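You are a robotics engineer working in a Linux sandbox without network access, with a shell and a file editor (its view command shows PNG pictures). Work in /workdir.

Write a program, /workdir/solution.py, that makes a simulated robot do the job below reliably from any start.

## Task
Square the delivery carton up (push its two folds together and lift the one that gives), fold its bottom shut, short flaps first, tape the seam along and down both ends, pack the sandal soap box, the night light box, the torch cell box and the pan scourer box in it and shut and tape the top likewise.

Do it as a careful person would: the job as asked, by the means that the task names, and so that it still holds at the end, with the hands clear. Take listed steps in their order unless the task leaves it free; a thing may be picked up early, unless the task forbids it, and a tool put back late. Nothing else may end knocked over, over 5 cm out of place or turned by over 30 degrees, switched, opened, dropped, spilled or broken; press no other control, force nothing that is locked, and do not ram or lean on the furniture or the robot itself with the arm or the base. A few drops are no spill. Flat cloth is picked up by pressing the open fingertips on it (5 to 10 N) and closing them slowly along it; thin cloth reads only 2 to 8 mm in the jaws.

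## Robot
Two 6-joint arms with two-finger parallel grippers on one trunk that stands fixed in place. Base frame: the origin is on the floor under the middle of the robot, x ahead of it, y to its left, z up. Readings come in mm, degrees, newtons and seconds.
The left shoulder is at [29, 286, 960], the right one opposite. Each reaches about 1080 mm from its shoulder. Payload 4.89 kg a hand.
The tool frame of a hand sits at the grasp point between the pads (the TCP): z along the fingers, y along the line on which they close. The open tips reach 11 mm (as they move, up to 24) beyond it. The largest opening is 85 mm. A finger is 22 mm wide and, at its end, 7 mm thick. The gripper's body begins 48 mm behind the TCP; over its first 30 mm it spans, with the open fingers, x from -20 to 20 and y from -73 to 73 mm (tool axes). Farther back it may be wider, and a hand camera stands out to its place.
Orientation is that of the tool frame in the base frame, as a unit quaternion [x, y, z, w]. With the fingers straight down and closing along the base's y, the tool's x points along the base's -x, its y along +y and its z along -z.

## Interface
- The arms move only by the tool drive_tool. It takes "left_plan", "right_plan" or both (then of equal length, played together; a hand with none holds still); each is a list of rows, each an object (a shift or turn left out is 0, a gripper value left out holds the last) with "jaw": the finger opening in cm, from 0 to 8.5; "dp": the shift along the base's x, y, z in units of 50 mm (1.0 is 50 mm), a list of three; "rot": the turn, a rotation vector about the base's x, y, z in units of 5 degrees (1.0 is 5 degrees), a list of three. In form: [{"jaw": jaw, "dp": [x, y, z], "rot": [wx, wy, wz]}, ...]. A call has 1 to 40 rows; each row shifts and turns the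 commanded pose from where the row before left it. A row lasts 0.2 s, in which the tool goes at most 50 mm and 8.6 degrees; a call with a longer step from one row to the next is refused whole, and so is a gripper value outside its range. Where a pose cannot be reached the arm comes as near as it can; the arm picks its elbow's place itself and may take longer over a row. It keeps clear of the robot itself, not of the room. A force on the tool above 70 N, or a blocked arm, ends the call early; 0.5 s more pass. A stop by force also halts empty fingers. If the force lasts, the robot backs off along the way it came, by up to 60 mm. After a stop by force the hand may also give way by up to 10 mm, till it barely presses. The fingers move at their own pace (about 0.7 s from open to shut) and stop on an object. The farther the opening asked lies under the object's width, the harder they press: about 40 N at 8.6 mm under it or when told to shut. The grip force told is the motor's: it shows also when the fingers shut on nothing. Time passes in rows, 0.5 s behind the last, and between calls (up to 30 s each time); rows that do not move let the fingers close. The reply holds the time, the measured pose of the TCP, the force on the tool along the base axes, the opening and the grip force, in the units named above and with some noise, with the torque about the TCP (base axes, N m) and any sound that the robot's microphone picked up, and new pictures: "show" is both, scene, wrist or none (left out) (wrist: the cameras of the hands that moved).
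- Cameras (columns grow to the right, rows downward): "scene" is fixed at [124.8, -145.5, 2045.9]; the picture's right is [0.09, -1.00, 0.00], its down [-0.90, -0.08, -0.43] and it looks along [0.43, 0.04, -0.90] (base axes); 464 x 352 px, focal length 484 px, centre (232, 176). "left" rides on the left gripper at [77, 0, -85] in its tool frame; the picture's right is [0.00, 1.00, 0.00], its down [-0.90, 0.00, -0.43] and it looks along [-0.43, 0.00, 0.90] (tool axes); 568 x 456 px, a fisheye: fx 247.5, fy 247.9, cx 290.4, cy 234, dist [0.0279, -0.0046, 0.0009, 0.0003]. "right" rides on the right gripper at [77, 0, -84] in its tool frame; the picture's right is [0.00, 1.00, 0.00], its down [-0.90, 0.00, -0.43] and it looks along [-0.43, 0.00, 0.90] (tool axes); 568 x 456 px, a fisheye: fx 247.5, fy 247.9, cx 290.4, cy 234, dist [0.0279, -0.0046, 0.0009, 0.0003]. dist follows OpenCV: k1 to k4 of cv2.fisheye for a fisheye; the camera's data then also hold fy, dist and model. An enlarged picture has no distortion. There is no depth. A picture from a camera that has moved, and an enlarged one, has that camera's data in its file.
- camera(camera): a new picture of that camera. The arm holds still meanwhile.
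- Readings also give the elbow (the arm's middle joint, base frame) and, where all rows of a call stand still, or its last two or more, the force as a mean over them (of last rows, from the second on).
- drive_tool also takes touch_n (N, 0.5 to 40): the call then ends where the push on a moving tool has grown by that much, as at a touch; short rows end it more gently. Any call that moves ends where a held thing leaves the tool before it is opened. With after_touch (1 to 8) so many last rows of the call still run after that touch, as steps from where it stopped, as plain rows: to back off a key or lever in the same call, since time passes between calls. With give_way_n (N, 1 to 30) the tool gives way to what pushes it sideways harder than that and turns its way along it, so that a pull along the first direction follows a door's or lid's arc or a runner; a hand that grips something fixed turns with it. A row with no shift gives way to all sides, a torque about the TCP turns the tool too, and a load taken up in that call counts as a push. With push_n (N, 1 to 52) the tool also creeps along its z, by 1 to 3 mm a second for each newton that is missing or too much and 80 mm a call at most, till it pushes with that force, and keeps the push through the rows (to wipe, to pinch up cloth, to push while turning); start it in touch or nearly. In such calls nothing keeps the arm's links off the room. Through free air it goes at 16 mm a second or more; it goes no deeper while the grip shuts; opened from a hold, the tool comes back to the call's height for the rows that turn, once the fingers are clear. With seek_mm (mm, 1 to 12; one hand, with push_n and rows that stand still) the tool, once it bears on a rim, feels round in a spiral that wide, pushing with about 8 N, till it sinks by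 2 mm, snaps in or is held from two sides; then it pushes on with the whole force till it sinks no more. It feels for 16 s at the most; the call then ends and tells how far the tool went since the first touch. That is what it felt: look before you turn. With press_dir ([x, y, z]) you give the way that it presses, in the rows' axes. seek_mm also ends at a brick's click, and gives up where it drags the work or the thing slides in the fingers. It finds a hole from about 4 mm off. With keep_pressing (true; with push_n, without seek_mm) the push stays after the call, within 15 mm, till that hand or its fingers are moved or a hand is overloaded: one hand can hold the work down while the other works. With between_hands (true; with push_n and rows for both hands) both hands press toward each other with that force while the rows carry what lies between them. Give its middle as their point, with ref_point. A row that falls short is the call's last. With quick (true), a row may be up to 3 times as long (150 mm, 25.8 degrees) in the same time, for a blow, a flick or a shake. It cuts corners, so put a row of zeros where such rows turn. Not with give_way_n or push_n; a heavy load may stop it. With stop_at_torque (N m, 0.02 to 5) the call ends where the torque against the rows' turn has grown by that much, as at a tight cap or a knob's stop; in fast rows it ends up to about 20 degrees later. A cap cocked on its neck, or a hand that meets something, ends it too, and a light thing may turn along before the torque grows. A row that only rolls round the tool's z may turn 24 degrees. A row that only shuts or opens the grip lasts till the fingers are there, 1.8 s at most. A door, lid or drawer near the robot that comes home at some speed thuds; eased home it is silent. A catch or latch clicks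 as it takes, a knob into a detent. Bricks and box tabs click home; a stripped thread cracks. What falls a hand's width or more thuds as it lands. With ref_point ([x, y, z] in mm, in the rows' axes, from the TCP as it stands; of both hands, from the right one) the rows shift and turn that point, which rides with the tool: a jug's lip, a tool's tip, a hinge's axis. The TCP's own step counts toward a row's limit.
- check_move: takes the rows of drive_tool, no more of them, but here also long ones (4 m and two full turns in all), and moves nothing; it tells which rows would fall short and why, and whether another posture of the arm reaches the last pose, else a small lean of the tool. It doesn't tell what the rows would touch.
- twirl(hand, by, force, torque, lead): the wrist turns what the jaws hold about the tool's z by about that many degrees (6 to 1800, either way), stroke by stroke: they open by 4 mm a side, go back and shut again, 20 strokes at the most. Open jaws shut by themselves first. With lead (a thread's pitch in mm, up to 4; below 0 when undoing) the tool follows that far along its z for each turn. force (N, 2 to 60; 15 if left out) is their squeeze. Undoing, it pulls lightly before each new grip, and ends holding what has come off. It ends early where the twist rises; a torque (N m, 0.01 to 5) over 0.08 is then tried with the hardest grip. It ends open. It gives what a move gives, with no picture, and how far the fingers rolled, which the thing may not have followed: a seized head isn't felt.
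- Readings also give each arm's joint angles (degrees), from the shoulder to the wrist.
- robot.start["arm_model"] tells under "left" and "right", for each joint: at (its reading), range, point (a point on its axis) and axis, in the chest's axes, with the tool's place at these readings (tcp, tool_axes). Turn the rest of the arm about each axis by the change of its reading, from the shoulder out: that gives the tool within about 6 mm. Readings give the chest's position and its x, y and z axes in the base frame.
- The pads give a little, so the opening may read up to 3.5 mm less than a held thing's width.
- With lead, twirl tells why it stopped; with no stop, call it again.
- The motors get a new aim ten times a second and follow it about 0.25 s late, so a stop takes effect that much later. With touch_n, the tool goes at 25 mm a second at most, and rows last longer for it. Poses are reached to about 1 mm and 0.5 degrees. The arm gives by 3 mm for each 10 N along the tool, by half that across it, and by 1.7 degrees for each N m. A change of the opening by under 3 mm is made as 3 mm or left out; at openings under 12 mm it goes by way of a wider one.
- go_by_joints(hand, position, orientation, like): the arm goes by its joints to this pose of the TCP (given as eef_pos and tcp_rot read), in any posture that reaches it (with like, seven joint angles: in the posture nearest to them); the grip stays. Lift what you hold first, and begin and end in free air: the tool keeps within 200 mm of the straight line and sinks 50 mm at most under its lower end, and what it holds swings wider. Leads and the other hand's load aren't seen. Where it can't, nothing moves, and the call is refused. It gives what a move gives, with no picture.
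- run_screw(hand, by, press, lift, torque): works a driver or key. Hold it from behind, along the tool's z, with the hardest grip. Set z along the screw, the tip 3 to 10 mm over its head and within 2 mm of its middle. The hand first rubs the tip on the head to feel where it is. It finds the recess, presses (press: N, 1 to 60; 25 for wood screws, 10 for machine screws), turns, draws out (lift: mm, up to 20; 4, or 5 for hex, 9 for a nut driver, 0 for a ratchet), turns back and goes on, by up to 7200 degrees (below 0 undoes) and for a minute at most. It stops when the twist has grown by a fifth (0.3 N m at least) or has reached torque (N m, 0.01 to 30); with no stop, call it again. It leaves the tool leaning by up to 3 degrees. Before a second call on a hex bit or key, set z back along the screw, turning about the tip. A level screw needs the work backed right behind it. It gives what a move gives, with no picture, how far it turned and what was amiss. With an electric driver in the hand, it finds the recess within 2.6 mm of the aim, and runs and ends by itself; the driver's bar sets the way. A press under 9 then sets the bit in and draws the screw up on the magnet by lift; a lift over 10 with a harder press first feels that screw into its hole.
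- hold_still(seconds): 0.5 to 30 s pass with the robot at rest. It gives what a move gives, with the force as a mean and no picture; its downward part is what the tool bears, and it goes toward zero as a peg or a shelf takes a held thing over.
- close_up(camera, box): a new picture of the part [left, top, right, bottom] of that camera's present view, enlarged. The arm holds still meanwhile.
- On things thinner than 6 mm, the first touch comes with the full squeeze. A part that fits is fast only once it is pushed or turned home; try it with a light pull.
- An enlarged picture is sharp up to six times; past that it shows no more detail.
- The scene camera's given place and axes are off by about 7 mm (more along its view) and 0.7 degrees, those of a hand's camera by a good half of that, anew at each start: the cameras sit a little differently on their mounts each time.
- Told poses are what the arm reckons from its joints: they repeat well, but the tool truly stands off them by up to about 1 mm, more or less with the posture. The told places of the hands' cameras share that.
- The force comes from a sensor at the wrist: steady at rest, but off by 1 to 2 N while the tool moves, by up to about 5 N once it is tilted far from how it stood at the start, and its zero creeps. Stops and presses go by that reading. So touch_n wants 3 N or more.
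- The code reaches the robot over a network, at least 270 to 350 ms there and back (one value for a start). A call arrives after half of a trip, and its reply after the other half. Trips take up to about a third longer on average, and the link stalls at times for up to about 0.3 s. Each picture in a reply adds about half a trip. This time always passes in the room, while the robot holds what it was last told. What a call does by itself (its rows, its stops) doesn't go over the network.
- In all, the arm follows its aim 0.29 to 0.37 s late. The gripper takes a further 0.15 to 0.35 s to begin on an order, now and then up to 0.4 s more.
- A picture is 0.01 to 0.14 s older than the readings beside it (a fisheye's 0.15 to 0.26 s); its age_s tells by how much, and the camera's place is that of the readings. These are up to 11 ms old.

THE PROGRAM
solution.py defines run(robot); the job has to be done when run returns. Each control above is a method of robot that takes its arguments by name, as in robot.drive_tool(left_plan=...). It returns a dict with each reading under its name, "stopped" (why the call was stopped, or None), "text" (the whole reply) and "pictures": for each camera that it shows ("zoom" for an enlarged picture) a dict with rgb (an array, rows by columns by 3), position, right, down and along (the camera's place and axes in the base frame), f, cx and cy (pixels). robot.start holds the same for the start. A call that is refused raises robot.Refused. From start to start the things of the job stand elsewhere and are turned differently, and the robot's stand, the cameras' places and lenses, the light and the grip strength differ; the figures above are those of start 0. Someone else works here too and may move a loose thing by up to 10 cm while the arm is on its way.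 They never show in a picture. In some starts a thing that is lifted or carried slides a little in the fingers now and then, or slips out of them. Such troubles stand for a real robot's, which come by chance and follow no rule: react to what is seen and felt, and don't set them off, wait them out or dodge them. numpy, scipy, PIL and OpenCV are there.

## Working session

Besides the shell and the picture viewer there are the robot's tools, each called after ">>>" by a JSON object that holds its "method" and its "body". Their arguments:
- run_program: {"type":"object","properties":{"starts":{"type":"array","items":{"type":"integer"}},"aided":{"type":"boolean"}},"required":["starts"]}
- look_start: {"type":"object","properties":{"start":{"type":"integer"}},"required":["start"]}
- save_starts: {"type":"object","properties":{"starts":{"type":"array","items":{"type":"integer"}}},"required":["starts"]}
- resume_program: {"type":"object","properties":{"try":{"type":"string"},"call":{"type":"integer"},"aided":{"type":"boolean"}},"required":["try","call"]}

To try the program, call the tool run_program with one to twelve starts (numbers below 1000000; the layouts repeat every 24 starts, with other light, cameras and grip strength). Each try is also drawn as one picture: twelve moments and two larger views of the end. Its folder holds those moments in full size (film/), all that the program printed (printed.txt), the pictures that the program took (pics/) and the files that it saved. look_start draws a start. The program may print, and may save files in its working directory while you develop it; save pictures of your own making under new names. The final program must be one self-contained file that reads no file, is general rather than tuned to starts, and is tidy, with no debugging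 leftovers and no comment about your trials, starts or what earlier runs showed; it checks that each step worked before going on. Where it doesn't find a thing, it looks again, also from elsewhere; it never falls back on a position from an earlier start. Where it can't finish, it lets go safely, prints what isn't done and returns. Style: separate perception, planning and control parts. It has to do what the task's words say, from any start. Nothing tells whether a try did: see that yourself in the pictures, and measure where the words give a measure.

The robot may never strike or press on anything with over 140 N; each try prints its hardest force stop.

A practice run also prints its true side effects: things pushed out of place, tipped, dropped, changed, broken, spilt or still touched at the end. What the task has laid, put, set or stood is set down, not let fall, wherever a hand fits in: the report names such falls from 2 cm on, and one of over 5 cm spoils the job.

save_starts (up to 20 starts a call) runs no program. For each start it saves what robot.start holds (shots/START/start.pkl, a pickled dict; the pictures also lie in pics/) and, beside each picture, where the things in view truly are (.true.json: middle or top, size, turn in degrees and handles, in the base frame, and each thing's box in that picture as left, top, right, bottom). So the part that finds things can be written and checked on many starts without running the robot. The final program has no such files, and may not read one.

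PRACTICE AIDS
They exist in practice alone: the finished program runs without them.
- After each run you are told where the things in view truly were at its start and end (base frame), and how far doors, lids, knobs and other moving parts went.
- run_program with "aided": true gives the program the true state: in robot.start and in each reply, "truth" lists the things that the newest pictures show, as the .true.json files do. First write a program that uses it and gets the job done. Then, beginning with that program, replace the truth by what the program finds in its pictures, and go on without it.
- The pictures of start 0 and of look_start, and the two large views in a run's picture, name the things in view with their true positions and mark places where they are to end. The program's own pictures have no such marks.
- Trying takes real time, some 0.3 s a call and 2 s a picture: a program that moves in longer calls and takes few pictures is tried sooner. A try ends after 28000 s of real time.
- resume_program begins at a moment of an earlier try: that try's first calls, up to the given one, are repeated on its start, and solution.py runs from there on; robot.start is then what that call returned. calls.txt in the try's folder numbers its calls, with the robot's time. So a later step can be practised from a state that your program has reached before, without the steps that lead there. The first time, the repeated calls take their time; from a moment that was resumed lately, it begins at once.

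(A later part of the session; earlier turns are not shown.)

```bash
cd /workdir && cat src/50_manoeuvres.py
```

```text
# ======================================================================================
# Planning: the manoeuvres, each in the frame of the thing that it handles
# ======================================================================================
# `phases` maps a name to each hand's poses; the first phase hovers clear of the thing.
# `swept` holds points that the thing passes; `slack` lets the two hands' balls overlap;
# `cost` is how much more room than the others' an option must leave to be chosen.
Manoeuvre = namedtuple("Manoeuvre", "phases jaws loads swept slack cost", defaults=({}, None, 0, 0))
SIDES = {"left": -1, "right": 1}  # the end of the carton, along its x, at which each hand works


def fingertip(point, z, x, jaw, edge=0.0):
    """Tool poses that put the fingertips' middle, moved by `edge` along the tool's x, at points."""
    return pose_of(point, x, z).reshape(-1, 4, 4) @ shift([-edge, 0, -tip_length(jaw)])


def leaning(lean, toward):
    """The tool's z when it points down and, by `lean`, toward a level direction."""
    return toward * sind(lean) - Z * cosd(lean)


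def column(values):
    return np.array(values, float).reshape(-1, 1)


def both(make, *args):
    return {hand: make(side, *args) for hand, side in SIDES.items()}


def moved(poses, *shifts):
    """The last of the poses, shifted by each of the vectors."""
    return shift(np.array(shifts, float)) @ poses[-1]


def feeling_options():
    """A fingertip comes down on the table beside the flat carton."""
    spots = [(x, y, 0) for x in (-150, 0, 150, 300) for y in (-160, -80, 0, 80, 160) if abs(x - 75) > 100 or abs(y) > 125]
    return [Manoeuvre({"hover": {hand: fingertip(spot + 110 * Z, -Z, x, 60)}, "ready": {hand: fingertip(spot + 25 * Z, -Z, x, 60)}},
                      {hand: 60}) for spot in spots for hand, side in SIDES.items() for x in (side * X, -Y)]


def dragging_options(target):
    """Both hands press on the flat carton and slide it to `target`."""
    middle = shift(FLAT_MIDDLE * X)
    frames = np.array([blend(middle, target @ middle, t) for t in np.linspace(0, 1, 9)])
    swept = apply(frames, grid(np.linspace(-185, 185, 9), np.linspace(-126, 126, 5), [8])).reshape(-1, 3)
    options = []
    for azimuth, roll in itertools.product((0, -40, 40, -80, 80), (0, 1)):
        def hand(side, height):
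            outward = side * heading(azimuth)
            return fingertip(outward * [125, 90, 0] + height * Z, -Z, side * np.cross(Z, outward) if roll else outward, 60)
        options.append(Manoeuvre({"hover": both(lambda s: frames[0] @ hand(s, 130)),
                                  "press": both(lambda s: frames[0] @ hand(s, column([22, 8.5]))),
                                  "drag": both(lambda s: frames @ hand(s, 8.5)),
                                  "leave": both(lambda s: frames[-1] @ hand(s, 130))}, dict(left=60, right=60), swept=swept))
    return options


def squaring(shove, angle):
    """The left fingers stop one fold; the right ones push the other, lift it and carry it far past upright.

    Only the fingertips' edges touch, at the hinges: pushed on their outer corners, the folds do not give.
    The carton, open by `angle` so far, may be shoved along meanwhile to give the left hand room to lean.
    """
    first = FLAT if angle < 15 else min(angle - 8, 80)

    def slide(angles):
        return np.interp(angles, [max(first, 20), max(first + 15, 60)], [0, shove])

    def left(angles):
        angles = column(angles)
        lean = np.interp(angles, [10, 40, 70, 95], [9, 16, 16, 28])
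        corner = X * (slide(angles) - 110 - 3.6 * sind(angles)) + Z * (0.3 + 22 * sind(lean))
        return fingertip(corner, leaning(lean, X), -X, 60, -11)

    def right(angles, squeeze):
        angles = column(angles)
        fold = X * (slide(angles) + 110) + 4 * Z + (150 - column(squeeze)) * (X * cosd(angles) + Z * sind(angles))
        return fingertip(fold, leaning(np.clip((angles - 90) / 2, 0, 30), X), X, 60, -11)

    stop, push = left(first), right(first, 0)
    apart, above = (6, 130) if first == FLAT else (30, 200)
    phases = {"hover": dict(left=moved(stop, [-apart, 0, above]), right=moved(push, [2 * apart, 0, above - push[0, 2, 3] + 20])),
              "ready": dict(left=moved(stop, [-apart, 0, 25], [-apart, 0, 0]), right=moved(push, [apart + 2, 0, 25], [apart + 2, 0, 0]))}
    if first == FLAT:
        angles = [FLAT, FLAT, 7, 10, 10, 20]
        phases["squeeze"] = dict(left=left(angles), right=right(angles, [0, 4, 5, 8, 19, 10]))
    else:
        phases["squeeze"] = dict(left=stop, right=right(first, 4))
    up = np.linspace(max(first, 20), 95, 16)
    phases["lift"] = dict(left=left(up), right=right(up, np.interp(up, [20, 30, 45, 60], [10, 8, 6, 5])))
    phases["let go"] = dict(left=moved(left(95), [-15, 0, 10], [-60, 0, 170]))
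    phases["bend"] = dict(right=right(np.linspace(99, 135.5, 10), 4))
    phases["leave"] = dict(right=np.vstack([right([128, 120, 112, 104, 95, 85], [3, 2, 1, 1, 1, 0]), moved(right(85, 0), [15, 0, 30], [30, 0, 70])]))
    flat, leant = grid(np.linspace(-110, 262 + shove / 2, 9), (-126, 0, 126), [8]), grid([-1], (-126, 0, 126), [1])
    swept = np.vstack([flat] + [X * (shove - 114) + leant * [t, 1, t] for t in (20, 50, 80, 108)])
    return Manoeuvre(phases, dict(left=60, right=60), swept=swept, cost=shove / 10)


def squaring_options(angle):
    return [squaring(shove, angle) for shove in (0, 40, 80)]


# The hands clamp the carton by its end walls. A stance is the camera's side (1 is outward),
# the tool's angle to the seam and its roll off the vertical; each hand chooses its own.
CLAMP_ROLLS = {1: (-45, -20, -65), -1: (45, 70, 25), 0: (0, -25, -50, 25)}  # for so many quarter turns


def stances(turns):
    return [(camera, angle, roll) for camera, angle in ((1, 40), (-1, 40), (-1, 58)) for roll in CLAMP_ROLLS[turns]]


def clamp(hand, stance, gap, height=0.0):
    """Fingertips against an end wall, `gap` from the carton's middle."""
    camera, angle, roll = stance
    outward, back = SIDES[hand] * X, Z * cosd(roll) + Y * sind(roll)
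    point = outward * column(gap) + Z * column(height)
    return fingertip(point, -outward * cosd(angle) - back * sind(angle), camera * back, 70, 11 * camera)


def clamping(hand, stance, height):
    """Phases that close in on a carton whose walls' middle is at `height`, or leave it when played backward."""
    return {"hover": {hand: clamp(hand, stance, 165, height + 110)}, "near": {hand: clamp(hand, stance, [135, 116], height)},
            "squeeze": {hand: clamp(hand, stance, 107.5, height)}}


def clamping_steps(height):
    """What a place must leave room for if the carton is to be set down there and taken up again."""
    return [[Manoeuvre(clamping(hand, stance, height), {hand: 70}) for stance in stances(0)] for hand in HANDS]


def carrying_steps(height, target, target_height, turns):
    """Each hand's options to lift the carton, give it quarter turns about its x and set it down at `target`."""
    lift = shift(Z * (175 if turns else height + 25))
    frames = np.array([blend(lift, target @ lift, t) @ turn(-90 * turns * t * X) for t in np.linspace(0, 1, 13)])
    low, size = min(height, 126), np.array([114, 126, 78] if height == LYING else [114, 78, 126])
    swept = apply(frames, np.maximum(grid(*[(-1, -0.5, 0, 0.5, 1)] * 3) * size, [-999, -999, -low])).reshape(-1, 3)

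    def option(hand, stance):
        phases = clamping(hand, stance, height)
        phases["carry"] = {hand: frames @ clamp(hand, stance, 107.5)}
        down = clamping(hand, np.add(stance, [0, 0, 90 * turns]), target_height - 1)
        for name, like in (("lower", "squeeze"), ("release", "near"), ("leave", "hover")):
            phases[name] = {hand: target @ down[like][hand][::-1]}
        return Manoeuvre(phases, {hand: 70}, swept=swept)

    return [[option(hand, stance) for stance in stances(turns)] for hand in HANDS]


def joined(a, b):
    """Two hands' manoeuvres as one."""
    return a._replace(phases={name: {**a.phases[name], **b.phases[name]} for name in a.phases}, jaws={**a.jaws, **b.jaws})


def on_flap(hinge, inward, angles, radius):
    """Points on a flap that is folded inward by `angles`, and the normals of its outer face."""
    return (hinge + radius * (Z * cosd(angles) + inward * sind(angles)), Z * sind(angles) - inward * cosd(angles))


def short_folding_options(rim, bend=153):
    """The short flaps are bent far in, so that they stay level when they spring back."""
    def push(side, angles):
        point, normal = on_flap(side * HALF_LENGTH * X + (rim - SHORT_DROP) * Z, -side * X, column(angles), 52)
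        z = leaning(10, -side * X)
        across = abs(dot(normal, np.cross(Y, z)))[:, None]
        return fingertip(point + (CARD / 2 + 11 * across) * normal, z, side * X, 0)

    return [Manoeuvre({"hover": both(lambda s: moved(push(s, 0), [35 * s, 0, 90])),
                       "ready": both(lambda s: moved(push(s, 0), [16 * s, 0, 40], [12 * s, 0, 0])),
                       "fold": both(push, np.arange(0, 111, 5)),
                       "bend": both(push, np.linspace(113, bend, 11)),
                       "leave": both(lambda s: np.vstack([push(s, np.linspace(145, 60, 9)), moved(push(s, 60), [25 * s, 0, 110])]))},
                      dict(left=0, right=0))]


def long_folding_options(rim):
    """Both long flaps are pushed shut at once, so that the carton does not slide."""
    def push(side, flap, angles):
        angles = column(angles)
        early = np.clip(1 - angles / 60, 0, 1)
        point, normal = on_flap(flap * side * HALF_WIDTH * Y + rim * Z, -flap * side * Y, angles, 52 + 6 * early)
        cos, sin = cosd(angles), np.maximum(sind(angles), 0)
        stand_off = CARD / 2 + (7 + 6 * cos) * cos + 11 * sind(28) * sin
        return fingertip(point + stand_off * normal - 10 * side * early * X, leaning(28, -side * X), side * X, 0)

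    return [Manoeuvre({"hover": both(lambda s: moved(push(s, flap, -35), [45 * s, 0, 100])),
                       "ready": both(lambda s: moved(push(s, flap, -35), [15 * s, 8 * s * flap, 35], [0, 8 * s * flap, 0])),
                       "begin": both(push, flap, np.arange(-35, 36, 5)),
                       "fold": both(push, flap, np.linspace(40, 95, 12)),
                       "leave": both(lambda s: np.vstack([push(s, flap, np.linspace(88, 30, 7)),
                                                          moved(push(s, flap, 30), [45 * s, 15 * s * flap, 80])]))},
                      dict(left=0, right=0), slack=45) for flap in (1, -1)]


def splaying_options(rim):
    """The long flaps are bent outward from within, to let the packing hand's camera pass."""
    def push(side, flap, angles):
        angles = column(angles)
        point, normal = on_flap(flap * side * HALF_WIDTH * Y + rim * Z, -flap * side * Y, angles, 58)
        stand_off = 9 * cosd(angles) - 5 * sind(angles)
        return fingertip(point - stand_off * normal - 10 * side * X, leaning(28, -side * X), side * X, 0)

    return [Manoeuvre({"hover": both(lambda s: moved(push(s, flap, 0), [45 * s, -15 * s * flap, 95])),
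                       "ready": both(lambda s: moved(push(s, flap, 0), [15 * s, -15 * s * flap, 35], [0, -12 * s * flap, 0])),
                       "bend": both(push, flap, np.arange(0, -46, -5)),
                       "leave": both(lambda s: np.vstack([push(s, flap, [-30, -15, 0]), moved(push(s, flap, 0), [45 * s, 0, 95])]))},
                      dict(left=0, right=0), slack=45) for flap in (1, -1)]


# ---- the tape gun ----
GUN_BALLS = np.array([(-40, 0, 29, 20), (0, 0, 29, 20), (60, 0, 29, 20), (130, 26, 29, 59), (185, -12, 27, 36), (228, -32, 27, 31)], float)
TAPING_TILT, STEEP_TILT = 45, 80
START_LEAN, END_LEAN, TAIL = 4.0, 52.0, 52.0
BLADE_LEAN, CUT_TIPS = 42.0, (0, 4, 8, 12, 16)  # the blade meets the far wall at this lean; the gun is tipped on by these angles
Leg = namedtuple("Leg", "points normals leans forces")


def gun_grip(tilt):
    """The tool's pose in the gun's frame when it holds the handle, `tilt` off the handle's line."""
    return pose_of([40, 0, GUN_HEIGHT + 3], X * sind(tilt) + Z * cosd(tilt), X * cosd(tilt) - Z * sind(tilt))


def load_of(balls, grip):
    """Balls of a thing's frame in the frame of the tool that holds it at `grip`."""
    return np.column_stack([apply(np.linalg.inv(grip), balls[:, :3]), balls[:, 3]])


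def gun_handling_options(grip):
    held = grip[None]
    return [Manoeuvre({"hover": dict(right=moved(held, [-25, 0, 85])), "reach": dict(right=moved(held, [0, 0, 40], [0, 0, 0])),
                       "lift": dict(right=moved(held, [0, 0, 110]))}, dict(right=50))]


def roller_track(rim):
    """The roller's way up one end wall, along the seam and down the other, in legs.

    The long flaps end short of the walls, so each edge is a pair of steps. The roller climbs them only
    when it trails, and would lodge between them on its way down if it were pressed on there.
    """
    end, flap_end, top = HALF_LENGTH + CARD / 2, HALF_LENGTH - 5.3, rim + CARD / 2
    stations = {  # x, depth under the top, the normal's angle, the gun's lean and the force
        "press": [(end, TAIL, 0, START_LEAN, 7.5)],
        "up": [(end, 12, 0, 12, 7.5)],
        "onto": [(end, 5, 0, 14, 7.5), (end, 5, 45, 14, 8), (flap_end, 0, 35, 14, 8), (flap_end, 0, 90, 14, 8), (90, 0, 90, 14, 9)],
        "near third": [(35, 0, 90, 5, 11)],
        "middle third": [(-35, 0, 90, 25, 11)],
        "far third": [(-90, 0, 90, END_LEAN, 10)],
        "over": [(-flap_end, 0, 90, END_LEAN, 9), (-flap_end, 0, 110, END_LEAN, 6), (-end, 3, 135, END_LEAN, -4),
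                 (-end, 7, 180, END_LEAN, -3), (-end, 9, 180, END_LEAN, 8.5), (-end, 14, 180, END_LEAN, 8.5)],
        "half down": [(-end, 30, 180, END_LEAN, 8.5)],
        "down": [(-end, TAIL, 180, END_LEAN, 8.5)]}
    for tip in CUT_TIPS:
        stations["cut", tip] = [(-end - 0.35 * tip, TAIL - 0.2 * tip, 180, BLADE_LEAN - tip, 8.5)]
    track, last = {}, stations["press"][0]
    for name, goals in stations.items():
        rows = [last]
        for goal in goals:
            rows.append(np.linspace(last, goal, 2 + int(np.max(abs(np.subtract(goal, last)) / [20, 20, 15, 4, 20])))[1:])
            last = goal
        x, depth, angle, lean, force = np.vstack(rows).T[..., None]
        track[name] = Leg(X * x + Z * (top - depth), X * cosd(angle) + Z * sind(angle), lean, force)
    return track


def gun_poses(leg, grip, stand_off=0.0):
    """Tool poses that hold the roller `stand_off` away from a leg of its track."""
    centres = leg.points + leg.normals * (ROLLER_RADIUS + stand_off)
    return pose_of(centres, leaning(leg.leans, X), -Y) @ shift(-GUN_ROLLER) @ grip


def tape_start_options(rim, grip):
    """The left fingers hold both long flaps down ahead of the gun, which tapes up its end wall and a third of the seam."""
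    track, options = roller_track(rim), []
    start = gun_poses(track["press"], grip, 30)[:1]
    for ahead, lean, camera in itertools.product((75, 95), (20, 35), (1, -1)):
        def straddle(heights):
            point = -ahead * X + Z * (rim + CARD / 2 + 11 * sind(lean) + column(heights))
            return fingertip(point, leaning(lean, X), camera * X, 85)
        options.append(Manoeuvre({"hover": dict(left=straddle(110), right=moved(start, [10, 0, 70])),
                                  "hold": dict(left=straddle([45, 0])), "ready": dict(right=start),
                                  "roll": dict(right=np.vstack([gun_poses(track[leg], grip) for leg in ("press", "onto", "near third")])),
                                  "let go": dict(left=moved(straddle(0), [0, 0, 25], [-50, 0, 110]))},
                                 dict(left=85, right=22), dict(right=load_of(GUN_BALLS, grip))))
    return options


def tape_end_options(rim, grip):
    """The left fingers press on the taped top, behind the gun, while it runs down the far wall and cuts."""
    track, options = roller_track(rim), []
    edge = gun_poses(track["far third"], grip)[-1:]
    cut = gun_poses(track["cut", CUT_TIPS[-1]], grip)
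    for spot, lean, azimuth in itertools.product(((70, 50, 0), (25, 50, 0)), (20, 40), (60, 95, 130, 165)):
        def press(heights):
            point = spot + Z * (rim + CARD / 2 + 11 * sind(lean) + column(heights))
            return fingertip(point, leaning(lean, -heading(azimuth)), heading(azimuth), 20)
        options.append(Manoeuvre({"hover": dict(left=press(70), right=edge), "hold": dict(left=press([15, 0])),
                                  "roll": dict(right=np.vstack([gun_poses(track["down"], grip), cut])),
                                  "away": dict(right=moved(cut, [-30, 0, 5], [-50, 0, 100])),
                                  "let go": dict(left=press([25, 80]))},
                                 dict(left=20, right=22), dict(right=load_of(GUN_BALLS, grip))))
    return options


# ---- the boxes ----
CARTON_FLOOR = 7.2
# Where each box is let go in the carton: along its x, and how high. The short flaps must swing far
# down past them, so the flattest box is pushed on to the end wall and the last one lies on top.
SLOTS = {TORCH_CELLS: (39, CARTON_FLOOR), NIGHT_LIGHT: (25, CARTON_FLOOR), SOAP: (-35, CARTON_FLOOR),
         SCOURER: (0, CARTON_FLOOR + NIGHT_LIGHT.size[2])}
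PUSHED_TO = 82.0


def box_grip(goods, camera):
    """The tool's pose in a box's frame (at its bottom), with the camera toward the end `camera`."""
    return fingertip(Z * (goods.size[2] - 14), leaning(10, camera * X), camera * X, goods.size[1])[0]


def box_balls(goods):
    length, width, height = goods.size
    return np.array([(x * (length - width) / 2, 0, height / 2, 0.62 * width) for x in (-1, 0, 1)])


def picking_options(goods):
    """A box at the edge of the arm's reach is taken with the hand canted; it aligns itself in the fingers."""
    top = shift(Z * goods.size[2])

    def at(camera, cant, *heights):
        canted = shift(TRAY_FLOOR * Z) @ top @ turn(cant * X) @ np.linalg.inv(top)
        return dict(left=canted @ shift(Z * column(heights)) @ box_grip(goods, camera))
    return [Manoeuvre({"hover": at(*way, 75), "reach": at(*way, 25, 0), "lift": at(*way, 20, 100)},
                      dict(left=goods.size[1] + 18), cost=abs(way[1]) / 2)
            for way in itertools.product((1, -1), (0, 8, -8, 16, -16))]


def placing_options(goods):
    x, floor = SLOTS[goods]

    def at(camera, *heights):
        return dict(left=shift(x * X + Z * column(heights)) @ turn(90 * Z) @ box_grip(goods, camera))
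    above = RIM_ON_BOTTOM + FLAP + 25
    return [Manoeuvre({"hover": at(camera, above), "enter": at(camera, floor + 50), "lower": at(camera, floor),
                       "leave": at(camera, floor + 30, above)}, dict(left=goods.size[1] + 6)) for camera in (1, -1)]


def pushing_options(goods):
    """Nearly shut fingers push a box along the carton's floor to the end wall."""
    start, end = (x - goods.size[1] / 2 - 23 for x in (SLOTS[goods][0] - 10, PUSHED_TO))

    def at(camera, xs, heights):
        return dict(left=fingertip(X * column(xs) + Z * column(heights), leaning(10, camera * Y), camera * Y, 20))
    above, low = RIM_ON_BOTTOM + FLAP + 45, CARTON_FLOOR + 10
    return [Manoeuvre({"hover": at(camera, start, above), "enter": at(camera, start, low), "push": at(camera, end, low),
                       "leave": at(camera, [end - 12, end - 20], [low + 10, above])}, dict(left=20)) for camera in (1, -1)]


def folding_steps(rim):
    return [short_folding_options(rim), long_folding_options(rim)]


def taping_steps(rim):
    return [tape_end_options(rim, gun_grip(TAPING_TILT)), tape_start_options(rim, gun_grip(TAPING_TILT))]


def packing_steps():
    return [splaying_options(RIM_ON_BOTTOM), placing_options(TORCH_CELLS), placing_options(SOAP)]


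def lookout_options(hand, target, distance, azimuths):
    """Poses, in the base frame, from which a hand's camera looks at `target`; the best come first."""
    options = []
    for azimuth, elevation, roll in itertools.product(azimuths, (55, 68), (0, 90, -90, 180)):
        z = -heading(azimuth) * cosd(elevation) - Z * sind(elevation)
        pose = pose_of(target - distance * z, Z, z) @ turn(roll * Z) @ shift([-77, 0, 85])
        options.append(Manoeuvre({"hover": {hand: pose[None]}}, {hand: 85}))
    return options
```

```bash
cd /workdir && cat src/55_planner.py src/60_control.py
```

```text
# ======================================================================================
# Planning: clearances, the choice of manoeuvres and places, and routes through free air
# ======================================================================================
AMPLE, ROUTE_GAP = 25.0, 15.0
DETOURS = np.array([(0, 0, 70), (0, 0, 160), (-130, 0, 50)])
Roadmap = namedtuple("Roadmap", "ends moves lengths remaining")
REST = {"left": pose_of([430, 330, 1180], -X, -Z), "right": pose_of([430, -560, 1180], -X, -Z)}


class Obstacles:
    """Convex solids as their faces' planes."""

    def __init__(self, solids):
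        faces = [np.unique(ConvexHull(solid).equations.round(3), axis=0) for solid in solids]
        most = max(map(len, faces), default=1)
        padded = [np.vstack([f, np.repeat(f[:1], most - len(f), 0)]) for f in faces]
        self.planes = np.array(padded + [[[0, 0, 0, 999]] * most], np.float32)

    def gap(self, centres, radii=0.0):
        """The least gap of balls [..., n, 3] to the solids; a little short by their edges."""
        beyond = centres.astype(np.float32) @ self.planes[..., :3].reshape(-1, 3).T + self.planes[..., 3].ravel()
        return (beyond.reshape(*centres.shape[:-1], *self.planes.shape[:2]).max(-1).min(-1) - radii).min(-1)


class Space:
    """The room as it is believed to be. `handled` may be touched by the hands; `absent` is not there."""

    def __init__(self, scene, handled=None, reserved=(), absent=()):
        def solids(things):
            return [apply(scene.pose(thing), solid) for thing in things for solid in thing.solids()]

        present = [thing for thing in scene.things() if thing not in absent]
        self.scene, self.other_arm = scene, None
        self.handled = Obstacles(solids([thing for thing in present if thing is handled]))
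        self.others = Obstacles(solids([thing for thing in present if thing is not handled]) + list(reserved))

    def margin(self, body, touching=False):
        """The least of an arm's room and its gaps to the things and the table."""
        radii = body.radii + np.pad(LINK_BULGES, (0, len(body.radii) - len(LINK_BULGES)))
        low = body.centres[..., 2] - radii - self.scene.height
        gaps = self.others.gap(body.centres, radii)
        if touching:
            low, gaps = low[..., :FINGERS.start], gaps + 5
        return np.minimum.reduce([body.room, gaps, low.min(-1),
                                  self.handled.gap(body.centres[..., ARM, :], radii[ARM])])

    def margins(self, manoeuvre, frames):
        """How much room a manoeuvre leaves when it is done in each of the frames [n, 4, 4]."""
        keys = {hand: [] for hand in manoeuvre.jaws}
        for phase, share in itertools.product(manoeuvre.phases.values(), (0, 0.35, 0.7, 1)):
            if share == 1 or max(map(len, phase.values())) > 3:
                for hand, poses in keys.items():
                    poses.append(phase[hand][round(share * (len(phase[hand]) - 1))] if hand in phase else poses[-1])
        bodies = [arm_body(hand, frames[:, None] @ np.array(poses), manoeuvre.jaws[hand], manoeuvre.loads.get(hand))
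                  for hand, poses in keys.items()]
        margins = [self.margin(body, touching=True).min(-1) for body in bodies]
        margins += [180 - abs(np.diff(body.joints, axis=-2)).max((-1, -2), initial=0) for body in bodies]
        if len(bodies) == 2 or self.other_arm:
            margins.append(ball_gap(bodies[0], self.other_arm or bodies[1]).min(-1) + manoeuvre.slack)
        if manoeuvre.swept is not None:
            margins.append(self.others.gap(apply(frames, manoeuvre.swept)) + 10)
        return np.minimum.reduce(margins)

    def best(self, options, frame, now=None):
        """The roomiest option, carried into the base frame, and its margin. Of equals, the one nearest to `now`."""
        def effort(option):
            hover = option.phases["hover"]
            return sum(abs(inverse_kinematics(hand, frame @ hover[hand][0])[0] - inverse_kinematics(hand, now[hand])[0]).max()
                       for hand in hover) if now else 0

        margins = [self.margins(option, frame[None])[0] for option in options]
        merits = [min(margin, AMPLE) - option.cost - 0.03 * effort(option) - 0.15 * k
                  for k, (margin, option) in enumerate(zip(margins, options))]
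        option = options[np.argmax(merits)]
        phases = {name: {hand: frame @ poses for hand, poses in phase.items()} for name, phase in option.phases.items()}
        return option._replace(phases=phases), margins[np.argmax(merits)]

    def paired(self, steps, frame):
        """Two-handed options, made of the roomiest of each hand's."""
        tops = [sorted(options, key=lambda option: -min(self.margins(option, frame[None])[0], AMPLE))[:2] for options in steps]
        return [joined(*pair) for pair in itertools.product(*tops)]

    def room_for(self, steps, frame):
        return min(self.best(options, frame)[1] for options in steps)

    def ranked_places(self, places, solids, steps, gap):
        """Of `places`, listed by preference, those where a shape stands free and all steps can be done, best first.

        A step is a list of options. Yields places with their margins.
        """
        outline_points = np.vstack([np.vstack(solids)] + [(solid + np.roll(solid, k, 0)) / 2 for solid in solids for k in (1, 2, 4)])
        frames = planar(places, self.scene.height)
        footing = AMPLE + np.minimum(self.scene.room_on_table(apply(frames, np.vstack(solids))).min(-1) - 5, 0) / 2.5
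        places, frames, footing = (values[footing > 0] for values in (places, frames, footing))
        later = []
        for first in range(0, len(places), 150):
            chunk = slice(first, first + 150)
            margins = np.minimum(self.others.gap(apply(frames[chunk], outline_points)) - gap + AMPLE / 2, footing[chunk])
            for options in steps:
                reached = np.full(len(margins), -999.0)
                for option in options:
                    wanting = (margins > 0) & (reached < margins)
                    if wanting.any():
                        reached[wanting] = np.maximum(reached[wanting], self.margins(option, frames[chunk][wanting]))
                margins = np.minimum(margins, reached)
            yield from ((place, margin) for place, margin in zip(places[chunk], margins) if margin >= AMPLE)
            later += [(place, margin) for place, margin in zip(places[chunk], margins) if 0 < margin < AMPLE]
        yield from sorted(later, key=lambda entry: -entry[1])

    def route(self, starts, goals, jaws, loads):
        """Both hands' poses along a way, by the joints, from `starts` to `goals` that keeps clear of everything."""
        random = np.random.default_rng(0)
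        for scattered in (0, 5, 12):
            detours = np.vstack([DETOURS, random.normal([-50, 0, 60], 110, (scattered, 3))])
            way = common_way(*(self._roadmap(hand, starts[hand], goals[hand], jaws[hand], loads.get(hand), detours)
                               for hand in HANDS))
            if way:
                return way
        raise Failed("there is no clear way for the arms")

    def _roadmap(self, hand, start, goal, jaw, load, detours):
        """An arm's clear moves between stations; the first two stations are its start and its goal."""
        ends = arm_body(hand, np.array([start, goal]), jaw, load)
        others = arm_body(hand, np.vstack([REST[hand][None], shift(detours) @ start, shift(detours) @ goal]), jaw, load)
        stations = np.vstack([ends.joints, others.joints[self.margin(others) > 0]])
        first, second = np.triu_indices(len(stations))
        t = np.linspace(0, 1, 25)[:, None]
        poses = forward_kinematics(hand, (1 - t) * stations[first, None] + t * stations[second, None])[0]
        body = arm_body(hand, poses, jaw, load)
        clear = (self.margin(body) >= wanted_gap(body.centres, ends.centres, self.margin(ends))).all(-1)
        travels = np.linalg.norm(np.diff(body.centres, axis=1), axis=-1).max(-1).sum(-1)
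        moves, lengths = {}, np.full((len(stations),) * 2, np.inf)
        for k in np.flatnonzero(clear):
            for key, order in (((first[k], second[k]), 1), ((second[k], first[k]), -1)):
                moves[key], lengths[key] = (poses[k, ::order], body._replace(centres=body.centres[k, ::order])), travels[k]
        remaining = lengths[:, 1]
        for _ in stations:
            remaining = (lengths + remaining).min(-1)
        return Roadmap(ends, moves, lengths, remaining)


def wanted_gap(centres, end_centres, end_gaps):
    """The gap that balls [..., n, 3] should keep along a way. Near its two ends it may be as small as there."""
    away = np.linalg.norm(centres[..., None, :, :] - end_centres, axis=-1).max(-1)
    return np.minimum(ROUTE_GAP, (end_gaps - 4 + 0.08 * away).min(-1))


def common_way(left, right):
    """The shortest way through both arms' roadmaps on which they keep clear of each other, or None."""
    end_centres, end_gaps = np.hstack([left.ends.centres, right.ends.centres]), ball_gap(left.ends, right.ends)
    queue, reached = [(0, 0, ((0, 0), (0, 0)))], set()
    for _ in range(6000):
        if not queue:
            break
        _, cost, way = heapq.heappop(queue)
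        (i, j), (k, m) = way[-2:]
        if (k, m) in reached:
            continue
        a, b = left.moves[i, k][1], right.moves[j, m][1]
        if (ball_gap(a, b) < wanted_gap(np.hstack([a.centres, b.centres]), end_centres, end_gaps)).any():
            continue
        if (k, m) == (1, 1):
            return {hand: np.vstack([roadmap.moves[key][0] for key in zip(stations[1:], stations[2:])])
                    for hand, roadmap, stations in zip(HANDS, (left, right), zip(*way))}
        reached.add((k, m))
        costs = cost + 40 + left.lengths[k][:, None] + right.lengths[m]
        totals = costs + left.remaining[:, None] + right.remaining
        for station in map(tuple, np.argwhere(np.isfinite(totals)).tolist()):
            if station not in reached:
                heapq.heappush(queue, (totals[station], costs[station], way + (station,)))
    return None


def overhead_way(starts, goals):
    """The direct way by the joints, for hands that are high above everything."""
    t = np.linspace(0, 1, 49)[:, None]
    return {hand: forward_kinematics(hand, (1 - t) * inverse_kinematics(hand, starts[hand])[0]
                                     + t * inverse_kinematics(hand, goals[hand])[0])[0] for hand in HANDS}


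def places_near(place, reach, step, yaws, pivot=0.0):
    """Places about `place`, the nearest first. `pivot` is the shape's middle along its x."""
    steps = np.arange(-reach, reach + 1, step)
    offsets = grid(steps, steps, np.asarray(yaws) - place[2])
    offsets = offsets[np.argsort(np.linalg.norm(offsets * [1, 1, 2], axis=1), kind="stable")]
    return place + offsets + pivot * (heading(place[2]) - heading(place[2] + offsets[:, 2]))


# ======================================================================================
# Control: the arms' moves
# ======================================================================================
class Slipped(Failed):
    """A held thing has left the fingers."""


def rows_between(a, b, step):
    """How many rows of at most `step` mm, and a turn to match, lead from one pose to another."""
    move, rotvec = difference(a, b)
    return max(np.linalg.norm(move) / step, np.linalg.norm(rotvec) / np.clip(step / 4, 3, 8.2))


class Arms:
    """Drives both tools along lists of poses and keeps the latest readings."""

    def __init__(self, robot):
        self.robot, self.reply = robot, robot.start
        self.aim = {hand: self.measured(hand) for hand in HANDS}
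        self.jaw = {hand: 85.0 for hand in HANDS}
        self.carrying = set()
        self.sounds = ""

    def measured(self, hand):
        pose = shift(self.reply[f"{hand}_eef_pos"])
        pose[:3, :3] = Rotation.from_quat(self.reply[f"{hand}_tcp_rot"]).as_matrix()
        return pose

    def force(self, hand):
        return np.array(self.reply[f"{hand}_ft_force"], float)

    def width(self, hand):
        return self.reply[f"{hand}_width"]

    def picture(self, camera):
        return self.robot.camera(camera=camera)["pictures"][camera]

    def wait(self, seconds):
        self.reply = self.robot.hold_still(seconds=seconds)

    def set_jaws(self, **jaws):
        self.jaw.update(jaws)
        self.move({hand: self.aim[hand][None] for hand in jaws}, settle=2)

    def nudge(self, step=10, touch=None, **shifts):
        return self.move({hand: moved(self.aim[hand][None], by) for hand, by in shifts.items()}, step, touch, settle=2)

    def move(self, paths, step=25, touch=None, settle=0):
        """Take the hands through their poses, in step with each other. Returns whether a touch ended it."""
        rows, goal_of_row = {hand: [] for hand in paths}, []
        for k in range(max(map(len, paths.values()))):
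            goals = {hand: path[min(k, len(path) - 1)] for hand, path in paths.items()}
            count = max(1, math.ceil(max(rows_between(self.aim[hand], goals[hand], step) for hand in paths)))
            for hand, goal in goals.items():
                move, rotvec = difference(self.aim[hand], goal)
                rows[hand] += [self._row(hand, move / count, rotvec / count)] * count
            self.aim.update(goals)
            goal_of_row += [k] * count
        for hand in paths:
            rows[hand] += [self._row(hand, 0 * Z, 0 * Z)] * settle
        goal_of_row += goal_of_row[-1:] * settle
        for first in range(0, len(goal_of_row), 40):
            stop = self._drive({hand: plan[first:first + 40] for hand, plan in rows.items()}, touch)
            if stop and "held thing left" in stop:
                row, hand = re.search(r"row (\d+) \((\w+) hand", stop).groups()
                if hand in self.carrying:
                    raise Slipped(f"what the {hand} hand held has slipped out")
                k = goal_of_row[min(first + int(row), len(goal_of_row)) - 1]
                return self.move({hand: path[min(k, len(path) - 1):] for hand, path in paths.items()}, step, touch, settle)
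            if stop and touch and "changed by" in stop:
                return True
            if stop:
                raise Failed(stop)
        for hand in paths:
            if rows_between(self.aim[hand], self.measured(hand), 30) > 1:
                self.forget_aims()
                raise Failed(f"the {hand} hand did not get where it was sent")
        return False

    def glide(self, paths, step):
        """Follow a dense way through free air in as few rows as its speed allows."""
        kept, last = [], 0
        for k in range(1, len(paths["left"])):
            if k - 1 > last and max(rows_between(path[last], path[k], step) for path in paths.values()) > 1:
                last = k - 1
                kept.append(last)
        self.move({hand: path[kept + [-1]] for hand, path in paths.items()}, step, settle=2)

    def forget_aims(self, hands=HANDS):
        """Go on from where the tools are, as the robot does after a stop."""
        self.aim.update({hand: self.measured(hand) for hand in hands})

    def press_down(self, hand, force, unloaded):
        """Lower a hand until it presses with `force`; `unloaded` is the reading in free air."""
        for _ in range(8):
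            missing = force - (self.force(hand) - unloaded)[2]
            if missing < 3:
                return
            self.nudge(3, **{hand: -Z * min(missing / 3, 5)})
        raise Failed(f"the {hand} hand finds nothing firm to press on")

    def _row(self, hand, move, rotvec):
        return {"jaw": float(self.jaw[hand]) / 10, "dp": (move / 50).tolist(), "rot": (rotvec / 5).tolist()}

    def _drive(self, rows, touch):
        options = {"touch_n": touch} if touch else {}
        self.reply = self.robot.drive_tool(**{f"{hand}_plan": plan for hand, plan in rows.items()}, **options)
        self.sounds += " ".join(re.findall(r"heard:.*", self.reply["text"]))
        if self.reply["stopped"]:
            self.forget_aims()
        return self.reply["stopped"]


class Roller:
    """Rolls the gun along legs of its track, pressed on with a steady force.

    The arm is a spring, much softer across the gun than along it, so the roller is sent that much too deep.
    What the force readings show to be amiss is kept as an offset for the legs that follow.
    """
    GIVE_ALONG, GIVE_ACROSS, SAG = 0.45, 1.5, 3.5

    def __init__(self, arms, frame, grip, unloaded):
        """`unloaded` holds the force readings in free air at the first and at the last lean."""
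        self.arms, self.frame, self.grip, self.unloaded = arms, frame, grip, unloaded
        self.offset = np.zeros(3)

    def _drive(self, leg, step):
        """Returns the force at the leg's end, and by how much the arm gives there for each newton."""
        along = leaning(leg.leans - 10, X)
        across = np.cross(-Y, along)
        give = sum(softness * axis * dot(axis, leg.normals)[:, None]
                   for softness, axis in ((self.GIVE_ALONG, along), (self.GIVE_ACROSS, across)))
        sag = self.SAG * across * (sind(leg.leans) - sind(START_LEAN))
        poses = gun_poses(leg._replace(points=leg.points + self.offset - leg.forces * give + sag), self.grip)
        self.arms.move(dict(right=self.frame @ poses), step, settle=3)
        share = (leg.leans[-1, 0] - START_LEAN) / (END_LEAN - START_LEAN)
        load = self.arms.force("right") - (1 - share) * self.unloaded[0] - share * self.unloaded[1]
        return load @ self.frame[:3, :3] @ leg.normals[-1], give[-1] @ leg.normals[-1]

    def roll(self, leg, step=6, correct=True):
        """Roll one leg and, at its end, set the force right."""
        felt, give = self._drive(leg, step)
        for _ in range(6 * correct):
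            excess = felt - leg.forces[-1, 0]
            if abs(excess) < 0.15 * leg.forces[-1, 0]:
                break
            self.offset += leg.normals[-1] * np.clip(0.8 * excess * give, -5, 5)
            if np.linalg.norm(self.offset) > 22 or self.arms.width("right") > 27:
                raise Failed("the roller does not meet the carton where it should")
            felt, give = self._drive(Leg(*(part[-1:] for part in leg)), 3)
```

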